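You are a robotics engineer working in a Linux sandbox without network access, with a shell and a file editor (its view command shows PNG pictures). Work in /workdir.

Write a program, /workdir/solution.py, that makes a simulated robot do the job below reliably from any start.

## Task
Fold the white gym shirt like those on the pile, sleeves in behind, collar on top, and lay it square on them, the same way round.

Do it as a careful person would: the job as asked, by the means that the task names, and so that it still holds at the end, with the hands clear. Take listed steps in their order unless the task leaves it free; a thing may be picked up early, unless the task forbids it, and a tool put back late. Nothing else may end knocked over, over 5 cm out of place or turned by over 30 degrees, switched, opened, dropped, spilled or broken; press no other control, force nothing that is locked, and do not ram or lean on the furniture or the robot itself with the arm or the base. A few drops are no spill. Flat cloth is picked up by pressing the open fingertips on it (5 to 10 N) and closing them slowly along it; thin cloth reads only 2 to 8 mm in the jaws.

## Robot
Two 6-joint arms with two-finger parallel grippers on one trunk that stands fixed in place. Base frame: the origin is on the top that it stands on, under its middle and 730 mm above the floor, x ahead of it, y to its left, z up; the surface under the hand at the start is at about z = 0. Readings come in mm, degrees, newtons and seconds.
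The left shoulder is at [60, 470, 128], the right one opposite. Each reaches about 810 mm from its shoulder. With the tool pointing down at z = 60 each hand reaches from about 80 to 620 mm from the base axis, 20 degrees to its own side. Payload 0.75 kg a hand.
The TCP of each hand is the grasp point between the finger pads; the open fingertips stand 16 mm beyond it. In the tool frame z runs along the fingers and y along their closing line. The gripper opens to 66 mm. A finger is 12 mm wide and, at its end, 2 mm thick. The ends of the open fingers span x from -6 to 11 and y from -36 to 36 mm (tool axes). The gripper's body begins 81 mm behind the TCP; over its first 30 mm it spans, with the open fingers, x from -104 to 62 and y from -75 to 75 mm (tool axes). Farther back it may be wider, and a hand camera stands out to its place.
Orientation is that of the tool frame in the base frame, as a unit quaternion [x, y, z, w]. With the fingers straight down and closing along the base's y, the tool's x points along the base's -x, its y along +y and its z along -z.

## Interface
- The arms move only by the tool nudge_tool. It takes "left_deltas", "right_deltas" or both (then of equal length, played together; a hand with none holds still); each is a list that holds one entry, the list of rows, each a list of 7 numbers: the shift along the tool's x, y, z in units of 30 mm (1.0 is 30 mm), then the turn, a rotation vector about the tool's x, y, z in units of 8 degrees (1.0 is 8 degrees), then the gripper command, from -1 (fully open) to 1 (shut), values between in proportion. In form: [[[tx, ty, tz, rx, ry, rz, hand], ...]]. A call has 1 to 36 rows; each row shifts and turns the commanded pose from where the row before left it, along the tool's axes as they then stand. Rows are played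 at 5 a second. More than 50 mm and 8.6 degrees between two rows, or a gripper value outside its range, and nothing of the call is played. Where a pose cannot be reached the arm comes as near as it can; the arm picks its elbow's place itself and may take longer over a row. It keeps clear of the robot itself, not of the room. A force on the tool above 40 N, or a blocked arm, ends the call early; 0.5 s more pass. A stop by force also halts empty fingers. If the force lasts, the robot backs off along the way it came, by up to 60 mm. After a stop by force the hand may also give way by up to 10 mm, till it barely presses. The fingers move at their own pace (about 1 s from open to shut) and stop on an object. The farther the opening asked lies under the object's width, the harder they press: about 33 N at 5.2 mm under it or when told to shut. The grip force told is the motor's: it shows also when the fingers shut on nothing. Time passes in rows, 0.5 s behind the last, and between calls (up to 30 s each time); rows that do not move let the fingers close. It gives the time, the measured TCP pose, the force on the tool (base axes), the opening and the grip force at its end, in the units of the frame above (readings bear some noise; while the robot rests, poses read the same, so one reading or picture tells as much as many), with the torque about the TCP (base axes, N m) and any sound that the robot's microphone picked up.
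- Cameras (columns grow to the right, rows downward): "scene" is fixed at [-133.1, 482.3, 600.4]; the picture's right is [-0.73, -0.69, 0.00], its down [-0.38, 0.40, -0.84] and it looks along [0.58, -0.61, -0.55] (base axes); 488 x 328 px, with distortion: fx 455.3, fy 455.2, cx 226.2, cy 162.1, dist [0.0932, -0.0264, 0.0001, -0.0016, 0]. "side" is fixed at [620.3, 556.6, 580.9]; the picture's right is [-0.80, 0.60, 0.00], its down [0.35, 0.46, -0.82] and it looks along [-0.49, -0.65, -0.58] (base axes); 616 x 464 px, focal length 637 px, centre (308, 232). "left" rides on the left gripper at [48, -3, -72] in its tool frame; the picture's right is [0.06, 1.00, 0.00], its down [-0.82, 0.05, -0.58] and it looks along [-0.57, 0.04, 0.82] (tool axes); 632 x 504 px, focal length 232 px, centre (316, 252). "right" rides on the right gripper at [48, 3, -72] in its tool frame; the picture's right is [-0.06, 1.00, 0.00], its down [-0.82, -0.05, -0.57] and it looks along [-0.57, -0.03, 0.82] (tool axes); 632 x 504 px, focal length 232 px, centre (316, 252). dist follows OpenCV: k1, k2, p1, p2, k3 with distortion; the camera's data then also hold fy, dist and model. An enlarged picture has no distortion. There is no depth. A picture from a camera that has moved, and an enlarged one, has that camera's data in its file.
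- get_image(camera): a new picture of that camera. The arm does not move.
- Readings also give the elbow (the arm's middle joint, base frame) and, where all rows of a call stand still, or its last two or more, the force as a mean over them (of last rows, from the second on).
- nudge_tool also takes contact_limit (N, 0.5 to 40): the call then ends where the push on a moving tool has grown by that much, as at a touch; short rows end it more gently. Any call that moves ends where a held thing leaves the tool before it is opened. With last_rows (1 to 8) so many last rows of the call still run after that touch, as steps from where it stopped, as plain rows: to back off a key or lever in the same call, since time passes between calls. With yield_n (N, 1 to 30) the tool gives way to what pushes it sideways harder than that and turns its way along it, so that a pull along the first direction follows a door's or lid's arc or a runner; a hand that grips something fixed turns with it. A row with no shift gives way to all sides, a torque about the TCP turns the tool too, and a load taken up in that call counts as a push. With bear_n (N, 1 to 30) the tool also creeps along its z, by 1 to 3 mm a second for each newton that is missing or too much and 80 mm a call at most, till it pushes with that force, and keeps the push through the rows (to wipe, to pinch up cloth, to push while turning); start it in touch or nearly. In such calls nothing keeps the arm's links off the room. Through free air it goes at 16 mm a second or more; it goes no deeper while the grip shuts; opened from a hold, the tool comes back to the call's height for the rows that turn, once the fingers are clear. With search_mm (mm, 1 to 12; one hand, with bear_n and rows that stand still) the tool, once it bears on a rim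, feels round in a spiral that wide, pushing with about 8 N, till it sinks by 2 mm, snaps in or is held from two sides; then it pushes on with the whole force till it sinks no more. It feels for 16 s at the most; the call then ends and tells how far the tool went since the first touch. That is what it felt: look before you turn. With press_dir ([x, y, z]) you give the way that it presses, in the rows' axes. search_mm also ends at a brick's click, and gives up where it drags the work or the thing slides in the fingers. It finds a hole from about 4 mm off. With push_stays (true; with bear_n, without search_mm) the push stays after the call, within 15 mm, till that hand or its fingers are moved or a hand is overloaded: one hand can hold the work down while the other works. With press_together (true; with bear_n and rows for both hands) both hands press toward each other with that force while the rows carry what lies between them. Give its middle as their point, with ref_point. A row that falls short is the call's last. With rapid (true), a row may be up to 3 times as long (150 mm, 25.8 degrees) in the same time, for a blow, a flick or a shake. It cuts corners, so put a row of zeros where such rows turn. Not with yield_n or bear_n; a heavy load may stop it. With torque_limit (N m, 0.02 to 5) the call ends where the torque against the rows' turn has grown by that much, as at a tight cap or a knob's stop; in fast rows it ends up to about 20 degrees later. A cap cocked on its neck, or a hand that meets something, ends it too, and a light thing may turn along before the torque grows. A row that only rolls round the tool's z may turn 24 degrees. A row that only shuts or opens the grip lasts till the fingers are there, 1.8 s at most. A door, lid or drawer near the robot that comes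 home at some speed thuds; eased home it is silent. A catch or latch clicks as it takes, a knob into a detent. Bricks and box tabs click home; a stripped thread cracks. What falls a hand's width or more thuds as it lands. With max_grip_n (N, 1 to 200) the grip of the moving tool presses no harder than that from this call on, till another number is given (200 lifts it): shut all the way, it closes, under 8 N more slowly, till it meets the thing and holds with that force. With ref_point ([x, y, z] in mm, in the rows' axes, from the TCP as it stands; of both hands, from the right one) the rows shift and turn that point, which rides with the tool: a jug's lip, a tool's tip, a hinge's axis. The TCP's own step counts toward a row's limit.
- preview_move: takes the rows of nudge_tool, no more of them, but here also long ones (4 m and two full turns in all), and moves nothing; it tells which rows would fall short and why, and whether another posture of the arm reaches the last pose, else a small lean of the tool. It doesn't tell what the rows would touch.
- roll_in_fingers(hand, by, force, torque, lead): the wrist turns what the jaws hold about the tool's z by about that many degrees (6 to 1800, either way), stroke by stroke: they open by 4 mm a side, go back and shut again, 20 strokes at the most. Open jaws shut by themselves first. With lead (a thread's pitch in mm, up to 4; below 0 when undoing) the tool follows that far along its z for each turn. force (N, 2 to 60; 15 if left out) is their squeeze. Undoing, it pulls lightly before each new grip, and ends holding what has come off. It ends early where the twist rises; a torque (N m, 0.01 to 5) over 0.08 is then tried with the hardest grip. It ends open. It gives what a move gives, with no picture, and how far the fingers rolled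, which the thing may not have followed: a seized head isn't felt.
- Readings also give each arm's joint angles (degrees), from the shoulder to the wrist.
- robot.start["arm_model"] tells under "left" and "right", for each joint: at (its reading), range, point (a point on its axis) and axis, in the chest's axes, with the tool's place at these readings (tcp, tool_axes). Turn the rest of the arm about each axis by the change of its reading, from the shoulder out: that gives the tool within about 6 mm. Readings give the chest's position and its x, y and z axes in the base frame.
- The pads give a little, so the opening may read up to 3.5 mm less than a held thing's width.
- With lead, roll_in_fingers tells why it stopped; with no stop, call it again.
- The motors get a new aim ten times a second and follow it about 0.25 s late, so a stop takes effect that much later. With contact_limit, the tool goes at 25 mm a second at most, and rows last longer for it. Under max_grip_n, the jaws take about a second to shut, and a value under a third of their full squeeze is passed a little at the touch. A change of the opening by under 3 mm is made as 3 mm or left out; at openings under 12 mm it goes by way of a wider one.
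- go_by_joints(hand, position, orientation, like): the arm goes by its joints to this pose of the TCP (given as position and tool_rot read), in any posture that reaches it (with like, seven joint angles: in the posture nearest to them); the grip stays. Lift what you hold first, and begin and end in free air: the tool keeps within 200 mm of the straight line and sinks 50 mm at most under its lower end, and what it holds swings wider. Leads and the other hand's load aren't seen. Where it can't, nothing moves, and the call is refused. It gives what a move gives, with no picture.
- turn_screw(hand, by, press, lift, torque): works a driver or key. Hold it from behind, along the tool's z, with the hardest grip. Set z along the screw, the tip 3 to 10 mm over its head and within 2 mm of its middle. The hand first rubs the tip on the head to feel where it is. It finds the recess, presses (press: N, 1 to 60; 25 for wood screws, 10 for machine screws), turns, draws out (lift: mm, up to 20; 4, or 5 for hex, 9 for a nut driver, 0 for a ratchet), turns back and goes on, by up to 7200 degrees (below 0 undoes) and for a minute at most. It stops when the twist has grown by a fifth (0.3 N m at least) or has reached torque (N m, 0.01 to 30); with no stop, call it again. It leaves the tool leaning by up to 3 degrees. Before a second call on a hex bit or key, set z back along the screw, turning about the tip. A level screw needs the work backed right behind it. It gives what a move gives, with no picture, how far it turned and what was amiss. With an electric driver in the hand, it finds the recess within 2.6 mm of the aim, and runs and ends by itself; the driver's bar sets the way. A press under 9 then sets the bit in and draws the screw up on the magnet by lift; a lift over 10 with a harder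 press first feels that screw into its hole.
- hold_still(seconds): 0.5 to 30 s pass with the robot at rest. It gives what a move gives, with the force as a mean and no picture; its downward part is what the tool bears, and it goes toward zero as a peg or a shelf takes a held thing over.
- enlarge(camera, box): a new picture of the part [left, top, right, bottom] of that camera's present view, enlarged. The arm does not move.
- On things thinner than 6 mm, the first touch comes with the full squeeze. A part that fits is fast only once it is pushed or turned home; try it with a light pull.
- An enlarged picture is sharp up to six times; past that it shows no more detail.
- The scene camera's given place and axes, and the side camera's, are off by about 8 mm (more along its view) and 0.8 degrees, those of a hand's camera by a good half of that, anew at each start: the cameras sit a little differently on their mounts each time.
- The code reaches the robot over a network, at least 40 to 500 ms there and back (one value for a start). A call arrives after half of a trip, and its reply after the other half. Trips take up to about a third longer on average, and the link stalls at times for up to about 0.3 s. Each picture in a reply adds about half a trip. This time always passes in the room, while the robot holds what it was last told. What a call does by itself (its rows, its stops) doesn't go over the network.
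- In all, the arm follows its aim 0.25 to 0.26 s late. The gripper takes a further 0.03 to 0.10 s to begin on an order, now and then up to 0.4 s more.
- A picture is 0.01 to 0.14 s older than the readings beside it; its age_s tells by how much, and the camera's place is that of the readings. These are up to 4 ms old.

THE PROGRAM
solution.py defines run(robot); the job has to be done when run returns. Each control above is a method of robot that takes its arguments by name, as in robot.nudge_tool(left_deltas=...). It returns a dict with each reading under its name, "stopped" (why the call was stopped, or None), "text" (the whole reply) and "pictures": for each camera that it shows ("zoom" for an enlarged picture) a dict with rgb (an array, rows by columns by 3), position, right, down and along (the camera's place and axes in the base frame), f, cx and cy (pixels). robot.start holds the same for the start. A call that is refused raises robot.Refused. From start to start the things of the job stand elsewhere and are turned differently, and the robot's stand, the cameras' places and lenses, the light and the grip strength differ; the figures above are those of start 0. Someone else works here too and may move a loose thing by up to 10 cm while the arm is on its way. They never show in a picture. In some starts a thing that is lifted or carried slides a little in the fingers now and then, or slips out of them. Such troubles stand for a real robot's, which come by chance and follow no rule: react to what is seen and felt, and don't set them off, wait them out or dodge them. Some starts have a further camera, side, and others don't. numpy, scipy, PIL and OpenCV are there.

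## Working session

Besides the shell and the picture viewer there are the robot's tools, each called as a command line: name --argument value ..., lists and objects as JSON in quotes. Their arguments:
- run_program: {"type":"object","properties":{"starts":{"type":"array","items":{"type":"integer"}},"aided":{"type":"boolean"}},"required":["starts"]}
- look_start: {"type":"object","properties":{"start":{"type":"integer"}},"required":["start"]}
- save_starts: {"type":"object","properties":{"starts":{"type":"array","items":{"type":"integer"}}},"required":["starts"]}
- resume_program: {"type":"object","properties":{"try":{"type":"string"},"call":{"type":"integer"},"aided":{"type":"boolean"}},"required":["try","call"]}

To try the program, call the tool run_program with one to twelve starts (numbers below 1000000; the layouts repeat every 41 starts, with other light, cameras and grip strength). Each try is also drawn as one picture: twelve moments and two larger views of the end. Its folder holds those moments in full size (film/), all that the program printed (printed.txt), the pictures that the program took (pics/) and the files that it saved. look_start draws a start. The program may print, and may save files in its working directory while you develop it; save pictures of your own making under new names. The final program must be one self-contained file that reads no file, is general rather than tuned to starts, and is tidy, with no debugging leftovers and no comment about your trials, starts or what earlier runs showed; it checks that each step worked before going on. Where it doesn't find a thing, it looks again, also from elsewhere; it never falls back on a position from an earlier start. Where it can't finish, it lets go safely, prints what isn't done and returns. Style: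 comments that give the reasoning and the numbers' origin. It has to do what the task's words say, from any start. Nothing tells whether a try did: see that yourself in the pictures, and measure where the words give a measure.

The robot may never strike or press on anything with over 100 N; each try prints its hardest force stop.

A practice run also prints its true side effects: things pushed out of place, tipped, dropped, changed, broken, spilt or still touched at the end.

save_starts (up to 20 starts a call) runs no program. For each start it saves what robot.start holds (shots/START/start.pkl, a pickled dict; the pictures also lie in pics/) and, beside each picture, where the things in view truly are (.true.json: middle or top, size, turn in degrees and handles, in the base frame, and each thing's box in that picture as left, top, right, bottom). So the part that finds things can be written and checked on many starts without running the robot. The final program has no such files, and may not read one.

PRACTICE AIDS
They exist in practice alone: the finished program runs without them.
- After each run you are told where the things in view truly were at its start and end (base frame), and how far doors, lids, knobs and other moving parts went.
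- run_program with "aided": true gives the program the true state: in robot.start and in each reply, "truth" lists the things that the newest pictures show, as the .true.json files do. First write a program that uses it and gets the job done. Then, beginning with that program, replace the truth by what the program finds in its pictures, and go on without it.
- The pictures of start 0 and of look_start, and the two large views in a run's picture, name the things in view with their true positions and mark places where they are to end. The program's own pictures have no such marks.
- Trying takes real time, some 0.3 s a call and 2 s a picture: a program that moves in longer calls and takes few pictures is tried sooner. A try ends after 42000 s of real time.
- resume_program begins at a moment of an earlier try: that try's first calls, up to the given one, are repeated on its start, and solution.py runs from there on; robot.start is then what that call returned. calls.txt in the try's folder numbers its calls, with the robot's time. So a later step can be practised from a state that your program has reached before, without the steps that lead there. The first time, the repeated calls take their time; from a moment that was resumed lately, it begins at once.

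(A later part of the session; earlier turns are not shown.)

```bash
cd /workdir && sed -n 1180,1557p solution.py
```

```text
    def fold(self, grips, landings, way, arc, correct=(1, 1)):
        """Turns an edge over, from the grips to the landings; returns the tracks that let go of it.

        way is the bearing, on the shirt, from the fold to that edge."""
        outward = self.pose[2] + way

        def track(hand, hold, shares):
            return fold_track(self.arms[hand], place(self.pose, grips[hand]), place(self.pose, landings[hand]), hold,
                              outward, arc, shares)

        holds = plan_hands({h: self.arms[h] for h in grips}, self.table, outward, arc, track)
        tracks = {h: track(h, holds[h], np.linspace(0, 1, arc.rows + 1)) for h in grips}
        self.pinch(grips, {h: steps[0][1] for h, steps in tracks.items()}, outward, arc.jaws, correct)
        # The last two steps have a call of their own, so that the hands land without lag.
        ran = self.rig.play({h: steps[1:-2] for h, steps in tracks.items()})
        reached = int(np.argmin([sum(np.linalg.norm(tracks[h][k][0] - self.arms[h].pose[0]) for h in grips)
                                 for k in range(arc.rows + 1)]))
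        empty = [h for h in grips if self.arms[h].width < HELD]
        if empty and (ran or reached < 0.6 * arc.rows):
            # A corner that was never lifted, or slips before the top of the arc, stays on its own
            # side, so the other is laid back too.
            self.rig.play({h: [backed(step, 40 if h in empty else 8) for step in steps[reached::-1]]
                           for h, steps in tracks.items()})
            self.look(self.release(grips))
            raise Slipped("the cloth slips from the fingers")
        self.rig.play({h: steps[min(reached + 1, arc.rows - 1):] for h, steps in tracks.items()})
        return self.release(grips)

    # ------------------------------------------------------------ folding

    def side_grips(self, k, corners=None):
        """Points inside the sleeve's tip and the hem's corner, such that the outer finger stands just off the cloth."""
        corners = corners or {"left": self.half[CUFF_HIGH], "right": self.half[HEM]}
        inward = {"left": (-11, 6 - SIDE_ARC.jaws), "right": (18, 8 - SIDE_ARC.jaws)}
        return {h: (corner + inward[h]) * (1, (1, -1)[k]) for h, corner in corners.items()}

    def crease(self, k):
        """How far from the middle, at hem and shoulder, a side is to be folded to give the pile's width.

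        The hem is aimed 5 mm narrower, for it springs open that far. There the second side makes up for
        half of what the first is off; at the shoulder it does not, so that the collar stays in the middle."""
        wanted, other = self.size[1] / 2 + np.array([-3.0, 2.0]), self.sides[1 - k]
        return wanted if other is None else wanted + (wanted - other) * (0.5, 0)

    def turn_in(self, k, grips, correct):
        """Folds points of one side over its crease."""
        sign, crease, top = (1, -1)[k], self.crease(k), self.half[NAPE, 0]
        # Wherever a corner is taken up, it belongs at the mirror image of its place in the flat shirt.
        # The sleeve lands 20 mm short of that, for its long flap rounds and pulls at the crease.
        flat = self.side_grips(k)
        landings = {h: (u, sign * (2 * np.interp(u, (0, top), crease) + (20 if h == "left" else 0)) - flat[h][1])
                    for h, (u, _) in grips.items()}
        up = self.fold(grips, landings, sign * 90, SIDE_ARC, correct)
        self.sides[k] = crease
        self.look(up, [k])

    def fold_side(self, k):
        """Folds the left (0) or right (1) side of the shirt, which lies face down, onto its back.

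        For that the shirt lies across the robot's front, the collar to the left."""
        needs = [(self.side_grips(j)[h], self.arms[h].shoulder, 240, 550)
                 for j in (0, 1) for h in HANDS if self.sides[j] is None]
        self.slide(90, needs, {"left": (self.half[NAPE, 0] - 60, 135), "right": (35, -10)}, 200)
        with suppress(Slipped):     # the corners then lie elsewhere, and tuck_in seeks them
            self.turn_in(k, self.side_grips(k), (1, 1))

    def strays(self, k):
        """For each hand the outermost corner that the views show outside a side's crease, in its half of the shirt."""
        sign, top = (1, -1)[k], self.half[NAPE, 0]
        cloth, table = votes(self.views, CLOTH_Z)
        white = ndimage.binary_opening((cloth > 0.5) & (table < 0.5) & (self.table.height == 0), np.ones((3, 3)))
        # Glare on the wood is white too, but does not hang together with the shirt.
        white = ndimage.binary_propagation(white & self.covered(), mask=white)
        points = unplace(self.pose, PLAN_POINTS[white]) * (1, sign)
        u, v = points.T
        # Seen at a slant, the crease itself hides up to 30 mm of the table behind it.
        outside = ((v > np.interp(u, (0, top), self.crease(k)) + 30) & (v < self.half[CUFF_HIGH, 1] + 30)
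                   & (u > -20) & (u < top))
        corners = {}
        for hand, part, way in (("left", u > 0.55 * top, (0.2, 1)), ("right", u < 0.3 * top, (-0.6, 1))):
            found = points[outside & part]
            if len(found) * CELL ** 2 > 400:
                corners[hand] = found[np.argmax(found @ way)]
        return corners

    def tuck_in(self, k):
        """Checks that all of a side has gone over, and folds in what has not."""
        corners = self.strays(k)
        if corners:
            spots = {h: place(self.pose, grip) for h, grip in self.side_grips(k, corners).items()}
            self.rig.travel({h: view_step(self.arms[h], spot, height=170.0) for h, spot in spots.items()})
            self.views += self.snap(spots)
            corners = self.strays(k)
        if corners:
            self.turn_in(k, self.side_grips(k, corners), (0, 0))
            raise Again("a part of the side stays outside its crease")
        if self.sides[k] is None:
            self.sides[k] = self.crease(k)
            self.look(loose=[k])

    def shoulder_grips(self):
        """Points behind each shoulder's seam, 16 mm inside the crease, where body and sleeve are caught together.

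        On narrow shoulders they lie further out, for the two grippers' bodies need 150 mm between them."""
        grips = {}
        for hand, k, sign in (("right", 0, 1), ("left", 1, -1)):
            v = np.clip(75, self.sides[k][1] - 16, self.sides[k][1] - 11)
            seam = np.interp(v, self.half[[NECK, SHOULDER], 1], self.half[[NECK, SHOULDER], 0])
            grips[hand] = np.array([seam - COLLAR_BITE, sign * v])
        return grips

    def fold_collar(self):
        """Folds the upper half over the lower, which turns the chest up and the collar away from the robot."""
        top = self.half[COLLAR_TIP, 0]
        # The hands aim this far past the hem: the lower half is drawn along as the upper lands, and
        # the collar is to end a little beyond the hem so that it hides it.
        beyond_hem = 52.0
        needs = []
        for hand, grip in self.shoulder_grips().items():
            shoulder = self.arms[hand].shoulder
            needs += [((top - grip[0] - beyond_hem, grip[1]), shoulder, 240, 620), (grip, shoulder, 240, 490),
                      ((top, grip[1]), np.zeros(2), 170, np.inf)]
        self.slide(180, needs, {"left": (top - 45, 0), "right": (60, 0)}, 0)
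        grips, tip = self.shoulder_grips(), np.mean(self.end) - beyond_hem
        # The middle between the shoulders is brought over the middle of the hem. Rounded creases are
        # seen to a few mm only, so 0.7 of the offset between the two is taken for real.
        at_hem, at_shoulders = (self.sides[0] - self.sides[1]) / 2
        landings = {h: (tip + top - u, v + 0.7 * (at_hem - at_shoulders)) for h, (u, v) in grips.items()}
        up = self.fold(grips, landings, 0, COLLAR_ARC)
        middle = (tip + 15 + self.size[0] / 2, at_hem)
        self.pose = np.array([*place(self.pose, middle), wrap(self.pose[2] + 180)])
        self.package = self.size + (5, 10)
        self.look(up, ["half"])

    def smooth(self):
        """Strokes the chest outward from both sides of the collar, and checks the folded shirt's size."""
        tracks = {}
        for hand, sign in (("left", 1), ("right", -1)):
            spots = place(self.pose, [(50, sign * v) for v in range(52, 85, 8)])
            tracks[hand] = [(at_height(spot, self.radius), tool(self.pose[2] - sign * 90, 32), 45.0) for spot in spots]
        self.rig.travel({h: backed(track[0], 45) for h, track in tracks.items()}, height=50)
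        self.look(self.stroke(tracks, 3.0), ["half"])
        # The pile's size is that of its outline, some 8 mm less than the shirts' own.
        if np.abs(self.package - self.size - 8).max() > 1.5 * SQUARE:
            raise Trouble("it has come out at {:.0f} x {:.0f} mm".format(*self.package))

    # ------------------------------------------------------------ laying on the pile

    def beyond_pile(self):
        """The pose, in line with the pile, from which the folded shirt is drawn onto it."""
        return np.array([*place(self.pile, ((self.size[0] + self.package[0]) / 2 + GAP, 0)), self.pile[2]])

    def shove(self, start, end):
        """Pushes the pile along its length with the open fingertips, which slide on the table.

        start and end give the u of the edge they meet. Returns False if there is no room for that."""
        arm, way = self.arms["right"], np.sign(end - start)
        for lean, flip in product((20, 10), (1, -1)):
            axes = tool(self.pile[2] + 90 - 90 * way * flip, lean * flip)
            # The fingers come down well clear of the edge, and touch it with their sides, 6 mm from their middle.
            marks = np.linspace(start - way * 34, end - way * 6, int(abs(end - start) / 12) + 4)
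            track = [(at_height(place(self.pile, (u, 0)), 0), axes, OPEN) for u in marks]
            above = (track[0][0] + 45 * UP, axes, OPEN)
            route = self.rig.route("right", self.rig.step("right"), above, 130)
            if strain(arm, self.table, track) < 2 and self.rig.allows("right", route[1:] + [track[0], track[-1]]):
                self.rig.travel({"right": above}, height=130)
                self.stroke({"right": track}, 2.0)
                away = (at_height(place(self.pile, (end - way * 20, 0)), 70), axes, OPEN)
                self.rig.play({"right": line(self.rig.step("right"), away, 3)})
                return True
        return False

    def make_room(self):
        """Draws the pile nearer if the shirt would not fit between it and the wall."""
        lack = (place(self.beyond_pile(), self.outline())[:, 0].max() - self.table.far) / heading(self.pile[2])[0]
        before = self.pile
        if lack > 3 and self.shove(self.size[0] / 2 + 10, self.size[0] / 2 - lack + 3):
            self.look_at_pile()
            self.drawn -= unplace(before, self.pile[:2])[0]

    def line_up(self):
        """Slides the folded shirt to the collar's end of the pile, in line with it."""
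        for _ in range(4):
            self.look_at_pile()
            self.make_room()
            goal = self.beyond_pile()
            if self.table.room(goal[:2]) < self.package[1] / 4:
                raise Trouble("there is no room at the pile's collar end to draw it on from")
            off, skew = goal[:2] - self.pose[:2], wrap(goal[2] - self.pose[2])
            along, aside = unplace((0, 0, goal[2]), off)
            # Drawn by one end, the shirt trails into line, which takes up what is left within these limits.
            if -25 < along < 10 and abs(aside) < 14 and abs(skew) < 6:
                return
            # The fingertips creep on the cloth, so they go a little further than the shirt is to.
            goal += (*off * 0.04, np.clip(skew, -3, 3))
            path = plan_path(self.table, self.outline(), self.pose, goal)
            spot = plan_contact(self.arms["right"], path, (-10, 0), np.c_[np.arange(-60, 0, 10.0), np.zeros(6)])
            self.drag(path, {"right": spot}, 58.0, 4.0, self.pile[2])

    def take_end(self, on_pile):
        """Pinches the middle of the folded end with the right hand, the only one that reaches the pile."""
        self.pinch({"right": np.array([BITE - self.package[0] / 2, 3.0])}, {"right": tool(self.pose[2] + 90)},
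                   self.pose[2] + 180, BITE + 12, (0, 0) if on_pile else (1, 0), PILE_RIM if on_pile else 0.0)

    def has_room(self, step):
        """Whether the right hand can go to a step and draw back from it, clear of the post and the arm's foot."""
        return strain(self.arms["right"], self.table, [step]) < 2 and self.rig.allows("right", [step, backed(step, 45)])

    def follow_pile(self, shift):
        """Notes that the pile has come this far toward the robot, if that is more than a view's own error."""
        if shift > 6:
            self.drawn += shift
            self.set_pile(np.array([*place(self.pile, (-shift, 0)), self.pile[2]]))
        return shift > 6

    def trail(self, view, u):
        """With the hand at u: how far to the left the trailing collar is set to land, and how the tail is turned."""
        guess = np.array([*place(self.pile, (u + self.package[0] / 2 - 45, 0)), self.pile[2]])
        collar = (self.package[0] / 2 - 20, 0)
        pose, borne = fit_outline([view], lambda p: place(p, self.outline()), guess, np.array([30.0, 30, 10]),
                                  6.0, (25, 16, 10, 6, 5), 6.0, (place(guess, collar), 110))
        # Each degree that the tail is turned takes it about a mm further aside on its way up.
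        turned = wrap(pose[2] - self.pile[2])
        return (unplace(self.pile, place(pose, collar))[1] + turned + 6, turned) if borne > 0.5 else None

    def draw_on(self):
        """Draws the pinched end over the pile to its near end, so that the shirt trails flat behind it."""
        arm = self.arms["right"]
        (start, aside), skew = unplace(self.pile, arm.pose[0][:2]), wrap(self.pose[2] - self.pile[2])
        twist, swerve, trails, height = 0.0, 0.0, [], PULL_Z

        def over(u, z, tilt):
            """The hand comes into line with the pile by degrees; its fingers trail by tilt.

            The tail follows its line like a trailer, so it gives up a swerve only in the last 60 mm."""
            left = np.interp(start - u, (25, 145), (1, 0))
            v = 8 + left * (aside - 8) + np.interp(u + self.package[0] / 2, (20, 80), (-4, swerve))
            turn = self.pile[2] + left * skew + twist
            return at_height(place(self.pile, (u, v)), z), tipped(tool(turn + 90), turn, tilt), 0.0

        def pull(u, z, tilt):
            """Goes at 28 mm a row at most, too slowly to billow the cloth; returns whether it is still held."""
            here, there = self.rig.step("right"), over(u, z, tilt)
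            self.rig.play({"right": line(here, there, int(np.linalg.norm(there[0] - here[0]) / 28) + 1)})
            return arm.width >= HELD

        def nearest():
            """Where the hand ends: 17 mm nearer than its bite belongs, for the pinch holds cloth back.

            Close to the arm's own foot it has to lean away from that, or else stop short."""
            for tilt, short in [(0, 0)] + [(-12, short) for short in range(0, 41, 8)]:
                end = BITE - 17 - self.package[0] / 2 + short
                if self.has_room(over(end - 6, 58, tilt)):
                    break
            return end, tilt

        # The first lift has a call of its own, which takes up the slack left from pressing.
        u = start - 12
        if not pull(u, 85, 8):
            return
        end, tilt = nearest()
        for _ in range(12):
            # The last of the way is left for coming down, which takes up the slack of the raised end.
            ahead = u - end - SLACK * (height - PILE_TOP - 2 * self.radius)
            if ahead < 8:
                break
            u -= ahead / max(round(ahead / LEG), 1)
            if not pull(u, height, np.interp(u - end, (15, 75), (tilt, 18))):
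                return
            view = self.snap(["right"])[0]
            if 50 < u < start - 45:
                trails += filter(None, [self.trail(view, u)])
                twist, swerve = np.clip(np.mean(trails or [(0, 0)], axis=0) * (-STEER, -SWERVE), (-12, -20), (12, 20))
            shift = top_shift(*self.pile_seen, view, self.pile, u - 20)
            if self.follow_pile(shift):
                u, height = u + shift, min(height + 20, PULL_Z + 40)
                end, tilt = nearest()
        if pull(end, PILE_TOP + 20, tilt):
            pull(end + BACK, PILE_TOP + self.radius, tilt)

    def wipe_off(self):
        """A track that opens the jaws and leaves over the folded end, which strokes the pinched-up lip flat.

        It rises slowly, so that the inner finger only brushes. Where the wrist has no room, the fingers
        swing on without it; that dips the inner one by a quarter of a mm per degree, which is made good."""
        tip, axes, _ = self.rig.step("right")
        for swing in (0, 0.3, 0.6):     # degrees per mm
            track = [(tip - at_height(out * heading(self.pile[2]), -up - swing * out / 4),
                      tipped(axes, self.pile[2], -swing * out), 30.0)
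                     for out, up in ((0, 0), (9, 2), (18, 4), (27, 6), (36, 14))]
            if self.has_room(track[-1]):
                break
        while len(track) > 1 and not self.has_room(track[-1]):
            track.pop()
        return {"right": track + line(track[-1], backed(track[-1], 45), 2)}

    def shortfall(self):
        """Looks from above how far the shirt's collar still hangs over the pile's end."""
        short = 0.0
        self.views = self.snap(["right"])
        # The shirt was let go at the pile's near end, so white well beyond that is the pile itself.
        beyond_end = self.overhang(self.views[0], 2, PILE_RIM, 150) or 0.0
        if beyond_end > 20:
            self.follow_pile(beyond_end)
        for _ in range(2):      # the farther the edge hangs over, the lower it lies
            z = np.interp(short, (10, 70), (PILE_TOP + self.radius, self.radius))
            short = self.overhang(self.views[0], 0, z, self.package[0] + GAP, 90) or 0.0
        return short

    def lay(self):
        """Lays the folded shirt on the pile; where it slips or falls short, it is taken up again."""
        self.rig.travel({"left": open_hand(*REST["left"]), "right": self.over_pile()})
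        self.line_up()
        for attempt in range(3):
            self.take_end(on_pile=attempt > 0)
            self.draw_on()
            let_go, held = self.arms["right"].pose[0][:2], self.arms["right"].width >= HELD
            up = self.wipe_off() if held else self.release(["right"])
            if unplace(self.pile, let_go)[0] > self.size[0] / 2 - 10:
                self.look(up, hands=["right"], yaw=self.pile[2])
                raise Again("the shirt slips from the fingers")
            self.rig.travel({"right": self.over_pile()}, 140, up)
            short = self.shortfall()
            if short < SQUARE - 5:
                return
            # White does not show on white, so the folded end is taken to lie where the hand left it.
            # If it slipped, the collar tells; hanging down the pile's side takes up to 14 mm of the length.
            near_end = (unplace(self.pile, let_go)[0] - BACK if held else
                        self.size[0] / 2 + short - self.package[0] + np.interp(short, (10, 70), (0, 14)))
            self.pose = np.array([*place(self.pile, (near_end + self.package[0] / 2, 0)), self.pile[2]])

    def finish(self):
        """Pushes the pile back if it has come far out of place, and checks it all from above."""
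        if self.drawn > 30 and self.shove(-self.size[0] / 2, self.drawn - self.size[0] / 2):
            self.rig.travel({"right": self.over_pile()}, height=140)
            self.views = self.snap(["right"])
            # The pile is taken to have gone as far as its near end is seen to have.
            back = -(self.overhang(self.views[0], 2, PILE_TOP, 70) or -self.drawn)
            self.set_pile(np.array([*place(self.pile, (back, 0)), self.pile[2]]))
        seen = [self.overhang(self.views[0], side, PILE_TOP + self.radius, 150, 90) for side in range(4)]
        seen = [past for past in seen if past is not None]
        if len(seen) < 3:
            raise Trouble("its edges are not seen")
        if max(seen) > SQUARE:
            raise Trouble(f"it reaches {max(seen):.0f} mm past an edge of the pile")
        # A chest that lies flat shows its print as the pile's top shirt did; a crumpled one blurs it.
        alike = likeness((*self.pile_seen, PILE_TOP), (self.views[0], self.pile, PILE_TOP + 2 * self.radius))
        if alike < 0.45:
            raise Trouble("its chest does not lie flat like those on the pile")

    def let_go(self):
        """Sets down what the hands still hold, and takes them clear."""
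        holding = [h for h, arm in self.arms.items() if arm.opening == 0]
        if holding:
            self.press({h: (at_height(self.rig.step(h)[0], self.table.height[cell_of(self.rig.step(h)[0])] + 20),
                            *self.rig.step(h)[1:]) for h in holding}, 2.0)
            self.rig.play(self.release(holding))
        self.rig.travel({h: open_hand(*REST[h]) for h in HANDS}, height=140)


def run(robot):
    job = Job(robot)
    steps = [("finding the shirt and the pile", job.survey),
             ("folding the first side", job.fold_side, 1), ("folding the first side", job.tuck_in, 1),
             ("folding the second side", job.fold_side, 0), ("folding the second side", job.tuck_in, 0),
             ("finding the pile again", job.look_at_pile),
             ("folding the shirt in half", job.fold_collar), ("smoothing the shirt", job.smooth),
             ("laying the shirt on the pile", job.lay), ("leaving it square on the pile", job.finish)]
    for name, *step in steps:
        try:
            job.persist(*step)
        except (Trouble, robot.Refused) as trouble:
            print(f"Not done: {name}, and what follows it: {trouble}")
            with suppress(Trouble, robot.Refused):
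                job.let_go()
            return
    print("The shirt lies folded on the pile.")
```

```bash
cd /workdir && sed -n 1,32p solution.py; sed -n 318,425p solution.py; sed -n 566,682p solution.py
```

```text
"""Fold the gym shirt like those on the pile and lay it on them.

Lengths are in mm and angles in degrees, in the base frame. A garment's own
frame has u from the middle of the hem toward the collar and v to the left of it.
"""
from contextlib import suppress
from itertools import product
from typing import NamedTuple

import cv2
import numpy as np
from scipy import ndimage
from scipy.spatial.transform import Rotation

HANDS = ("left", "right")
UP = np.array([0.0, 0.0, 1.0])

# Figures from the robot's description.
TIP = 16.0                      # the fingertips stand this far beyond the TCP
OPEN = 66.0                     # full opening of the jaws
ROW_MM, ROW_DEG = 30.0, 8.0     # units of a row
MAX_MM, MAX_DEG = 48.0, 8.3     # just under the 50 mm and 8.6 degrees allowed per row
MAX_ROWS = 36
# Points of the gripper's body in tool axes from the fingertips: the spans that are given for its
# first 30 mm (the jaws' rail along y, a bracket either way along x), the wrist behind it,
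# and the rim of the camera, 15 mm from its lens.
BODY = np.array([(x, side * y, z) for x, y in ((-104, 35), (-45, 75), (45, 75), (62, 30))
                 for side in (-1, 0, 1) for z in (-97, -127)]
                + [(x, y, -216) for x in (-45, 45) for y in (-45, 45)]
                + [(62, y, -77) for y in (-18, 18)], float)

TRAVEL_Z = 110.0                # fingertips cross the table this high, over baskets and piles
CLOTH_Z = 2.0       # half the thickness of a shirt lying flat


def cell_of(points):
    index = np.round((np.asarray(points)[..., :2] - (PLAN_X, PLAN_Y)) / CELL).astype(int)
    return np.clip(index[..., 0], 0, PLAN_SHAPE[0] - 1), np.clip(index[..., 1], 0, PLAN_SHAPE[1] - 1)


def plan_mask(polygon):
    mask = np.zeros(PLAN_SHAPE, np.uint8)
    corners = (polygon - (PLAN_X, PLAN_Y))[:, ::-1] / CELL
    return cv2.fillPoly(mask, [np.round(corners * 16).astype(np.int32)], 1, shift=4) > 0


class View:
    """A hand camera's picture, sorted into white cloth, brown table top and the rest."""

    def __init__(self, picture, arm):
        self.arm = arm
        self.f, self.centre = picture["f"], np.array([picture["cx"], picture["cy"]])
        axes = np.c_[picture["right"], picture["down"], picture["along"]] @ arm.mount[1].T
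        axes = Rotation.from_matrix(axes).as_matrix()
        self.angles = arm.angles(picture["position"] - axes @ arm.mount[0], axes)
        self._sort(picture["rgb"].astype(np.float32))

    def camera(self, errors=None):
        errors = self.arm.errors if errors is None else errors
        return self.arm.camera(self.arm.links(self.angles + errors[:6])[2], errors)

    def pixels(self, points):
        """Columns and rows of base frame points; far off the picture for those behind it."""
        position, axes = self.camera()
        local = (points - position) @ axes
        return np.where(local[..., 2:] > 1, self.f * local[..., :2] / np.maximum(local[..., 2:], 1)
                        + self.centre - 0.5, -1e4).astype(np.float32)

    def sample(self, image, points):
        where = self.pixels(points)
        return cv2.remap(image.astype(np.float32), where[..., 0], where[..., 1], cv2.INTER_LINEAR)

    def plan(self, image, z):
        """An image of this view as it falls on the level z."""
        return self.sample(image, np.dstack([PLAN_POINTS, np.full(PLAN_SHAPE, z)]))

    def shows(self, points, z):
        """Which points on the level z are in the picture, not hidden and near enough to be sharp."""
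        points = np.c_[points, np.full(len(points), z)]
        near = np.linalg.norm(points - self.camera()[0], axis=1) < 2.5 * self.f
        return near & (self.sample(self.clear, points[None])[0] > 0.9)

    def _sort(self, rgb):
        # Exposure and colour cast differ, so all is judged against the cloth's own white: the
        # brightest part of what lies well within the arms' reach, which leaves out walls and floor.
        smooth = cv2.GaussianBlur(rgb, (0, 0), 1.0) + 3.0
        reach = at_height((0, 0), 0) + np.dstack([PLAN_POINTS[35:165:2, 65:295:2], np.zeros((65, 115))])
        seen = self.sample(smooth, reach).reshape(-1, 3)
        seen = seen[seen[:, 0] > 0]
        if len(seen) < 50:
            seen = smooth.reshape(-1, 3)
        least = seen.min(1)
        white = np.median(seen[least >= 0.8 * np.percentile(least, 99)], axis=0)
        self.light = smooth[..., 2] / white[2]
        warmth = smooth[..., 0] / white[0] / self.light
        # Against that white the wood has 1.5 to 2 times as much red as blue, the black robot and
        # shaded cloth about as much; the robot stays under a third of the brightness.
        self.cloth = (self.light > 0.45) & (warmth > 0.8) & (warmth < 1.2)
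        self.table = ndimage.binary_opening((warmth > 1.27) & (self.light < 0.5)
                                            & (smooth[..., 0] > 0.13 * white[0]), np.ones((3, 3)))
        self.clear = ndimage.binary_erosion(ndimage.binary_closing(self.cloth | self.table, iterations=3),
                                            iterations=7)
        # Glare turns the wood grey or white but never blue or green: that is some other thing.
        green = smooth[..., 1] / white[1] / (self.light * (1 + warmth) / 2)
        self.thing = ndimage.binary_opening(((warmth < 0.75) | (np.abs(green - 1) > 0.3))
                                            & (smooth / white > 0.2).any(2), np.ones((3, 3)))
        self._trace(cv2.GaussianBlur(rgb[..., 2], (0, 0), 0.7))

    def _trace(self, blue):
        """Finds, to a part of a pixel, the edges where cloth ends on bare table."""
        mask = self.cloth.astype(np.uint8)
        outlines = cv2.findContours(mask, cv2.RETR_EXTERNAL, cv2.CHAIN_APPROX_NONE)[0]
        points = np.vstack([np.zeros((0, 2), int)] + [c[::3, 0] for c in outlines if len(c) > 40])
        slope = np.gradient(cv2.GaussianBlur(mask.astype(np.float32), (0, 0), 2.0))
        out = -np.c_[slope[1][points[:, 1], points[:, 0]], slope[0][points[:, 1], points[:, 0]]]
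        out /= np.linalg.norm(out, axis=1, keepdims=True) + 1e-9

        def across(image, offsets):
            where = points[:, None] + offsets[None, :, None] * out[:, None]
            return ndimage.map_coordinates(image, [where[..., 1], where[..., 0]], order=1)

        offsets = np.arange(-3.0, 4.1, 0.5)
        profile = across(blue, offsets)
        low, high = profile[:, -3:].mean(1, keepdims=True), profile[:, :3].mean(1, keepdims=True)
        edge = offsets[0] - 0.25 + 0.5 * np.clip((profile - low) / np.maximum(high - low, 1), 0, 1).sum(1)
        good = (across(self.table.astype(np.float32), np.array([4.0, 6.0])).min(1) > 0.5) & (high > 1.5 * low)[:, 0]
        pixels = (points + edge[:, None] * out)[good] + 0.5
        self.rays = np.c_[(pixels - self.centre) / self.f, np.ones(len(pixels))]
        self.outward = np.c_[out[good] / self.f, np.zeros(len(pixels))]

    def edge_points(self, z, errors=None, rays=None):
        """The edges as they fall on the level z, and the mm that a pixel spans there."""
        position, axes = self.camera(errors)
        way = (self.rays if rays is None else rays) @ axes.T
        depth = (z - position[2]) / np.minimum(way[:, 2], -0.05)
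        return position[:2] + way[:, :2] * depth[:, None], depth * np.linalg.norm(way, axis=1) / self.f


def votes(views, z):
    """Per cell of the plan, how many views show cloth and how many bare table on the level z."""
    return np.vstack([parts[0], parts[1][-2::-1] * (1, -1)])


def pile_outline(half, length, width):
    """A shirt folded to this size, about its middle."""
    top = half[COLLAR_TIP, 0]
    return folded_outline(half, [(width / 2,) * 2] * 2, (top - length,) * 2) - (top - length / 2, 0)


PILE_TOP = 42.0         # two folded shirts of eight to twelve layers each
PILE_RIM = 34.0         # the rounded rim of the upper one, which makes the pile's outline


def find_pile(views, half, near, radius, size=None, without=None):
    """The pose (middle, turn toward the collar) and the size of the pile's top shirt, or None.

    near is where to look; once the size is known, it is the pose that the pile had last."""
    # Unless it is known, a shirt folded in half and to a little over half its width is looked for.
    guess = (half[COLLAR_TIP, 0] / 2, 1.1 * half[HEM, 1]) if size is None else size
    pose, cover = search(views, pile_outline(half, *guess), PILE_RIM, np.arange(0, 180, 6), near[:2], radius, without)
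    if cover < 0.3:
        return None
    # The neck's ribbing and opening make the collar's end darker by a tenth or more; the last pose counts
    # half as much. Only cloth is compared, for a finger in front of an end is darker still.
    patch = np.stack(np.meshgrid(np.linspace(0.25, 0.37, 6) * guess[0], np.linspace(-30, 30, 12)), -1)
    darker = 0.0 if size is None else 0.05 * heading(pose[2]) @ heading(near[2])
    for view in views:
        ends = [np.dstack([place(pose, way * patch), np.full(patch.shape[:2], PILE_TOP)]) for way in (1, -1)]
        inner = ndimage.binary_erosion(view.cloth, iterations=2)
        lights = [view.sample(view.light, end)[view.sample(inner, end) > 0.99] for end in ends]
        if min(map(len, lights)) > patch[..., 0].size / 2:
            darker += np.median(lights[1]) - np.median(lights[0])
    pose[2] = wrap(pose[2] + (0 if darker > 0 else 180))
    give = 10.0 if size is None else 0.1
    values, borne = fit_outline(views, lambda p: place(p, pile_outline(half, *p[3:])), np.r_[pose, guess],
                                np.array([50, 50, 20, give, give]), PILE_RIM, (16, 10, 6, 5))
    return (values[:3], values[3:]) if borne > 0.4 else None


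def top_shift(view_before, pose_before, view, pose, free_to):
    """How far the pile lies short of pose, toward its folded end, by the print and the edges on its top.

    The brightness along it, up to u = free_to, is compared with that in an earlier view."""
    u, shifts = np.arange(-190.0, 100.0), np.arange(-6, 70)
    strip = np.stack(np.meshgrid(u, np.arange(-40, 11, 2.0)), -1)     # the part that no finger hides
    lights = [w.sample(w.light, np.dstack([place(p, strip), np.full(strip.shape[:2], PILE_TOP)]))
              for w, p in ((view_before, pose_before), (view, pose))]
    seen = ndimage.binary_erosion((lights[1].min(0) > 0) & (u < free_to), iterations=6)
    before, now = (ndimage.gaussian_filter1d(light.mean(0), 2.5, order=1) for light in lights)
    moved = np.array([np.roll(before, -shift)[seen] for shift in shifts])
    match = moved @ now[seen] / (np.linalg.norm(moved, axis=1) * np.linalg.norm(now[seen]) + 1e-9)
    return float(shifts[match.argmax()]) if match.max() > 0.7 else 0.0


def likeness(model, other):
    """How alike, up to 1, the fine dark marks on two folded shirts' chests are; each is (view, pose, height).

    The other may lie up to 30 mm and 12 degrees off its pose."""
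    def marks(view, pose, z, more):
        patch = np.stack(np.meshgrid(np.arange(-55 - more, 25 + more, 2.0), np.arange(-54 - more, 54 + more, 2.0)), -1)
        light = view.sample(view.light, np.dstack([place(pose, patch), np.full(patch.shape[:2], z)]))
        return ndimage.gaussian_filter(1 - light / (ndimage.grey_closing(light, 5) + 1e-6), 1.5)

    view, pose, z = other
    return max(cv2.matchTemplate(marks(view, pose + (0, 0, turn), z, 30), marks(*model, 0), cv2.TM_CCOEFF_NORMED).max()
               for turn in range(-12, 13, 4))


class Table:
    """Where the table's top is free, and how high all else has to be passed."""

    # The post at the origin and the arms' feet, with their radii as the pictures show them.
    POST, FOOT = 55.0, 110.0
    THING = 80.0        # pictures from above give no heights: other things count as high as a basket
    TALL = 600.0        # the post, and the wall that the table's far edge stands against
    DROP = 1.0          # past its other edges a hand may go, but no cloth

    def __init__(self, views, shoulders):
        wood = votes(views, 0.0)[1] > 0.5
        labels, count = ndimage.label(ndimage.binary_opening(wood, np.ones((5, 5))))
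        largest = labels == 1 + np.argmax(np.bincount(labels.ravel(), minlength=count + 2)[1:])
        corners = np.vstack([PLAN_POINTS[largest]] + [(PLAN_X, s[1]) for s in shoulders])
        self.top = plan_mask(cv2.convexHull(corners.astype(np.float32))[:, 0])
        self.fixed = np.where(self.top, 0.0, self.DROP)
        self.far = corners[:, 0].max()
        self.fixed[~self.top & (PLAN_POINTS[..., 0] > self.far - 60)] = self.TALL
        self.fixed[ndimage.binary_opening((sum(view.plan(view.thing, 0.0) for view in views) > 0.5) & ~wood,
                                          np.ones((3, 3)))] = self.THING
        self.fixed[np.linalg.norm(PLAN_POINTS, axis=2) < self.POST] = self.TALL
        for shoulder in shoulders:
            self.fixed[np.linalg.norm(PLAN_POINTS - shoulder[:2], axis=2) < self.FOOT] = self.THING
        self.set_pile(None)

    def set_pile(self, polygon):
        self.height = self.fixed if polygon is None else np.where(plan_mask(polygon), PILE_TOP, self.fixed)
        free = self.height == 0
        self.distance = CELL * (ndimage.distance_transform_edt(free) - ndimage.distance_transform_edt(~free))
        self.height = ndimage.maximum_filter(self.height, 7)

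    def room(self, points):
        """Distance to the nearest obstacle; below 0 inside one."""
        return self.distance[cell_of(points)]

    def headroom(self, tip, axes):
        """How far the gripper's body stays over the table and what stands on it."""
        body = tip + BODY @ axes.T
        return (body[:, 2] - self.height[cell_of(body)]).min()


# ---------------------------------------------------------------- planning

MARGIN = 25.0           # cloth is kept this far from other things where there is room
FRONT = 85.0            # and this far ahead of the post and the arms' feet
UPRIGHT_REACH = 555.0   # up to this far from its shoulder a hand works upright with the elbow well bent
MOVED = 160.0           # a thing is sought this far round its last place: 10 cm and a margin
ABOVE = 65.0            # from this far over a pinch the hand's camera checks the cloth
```

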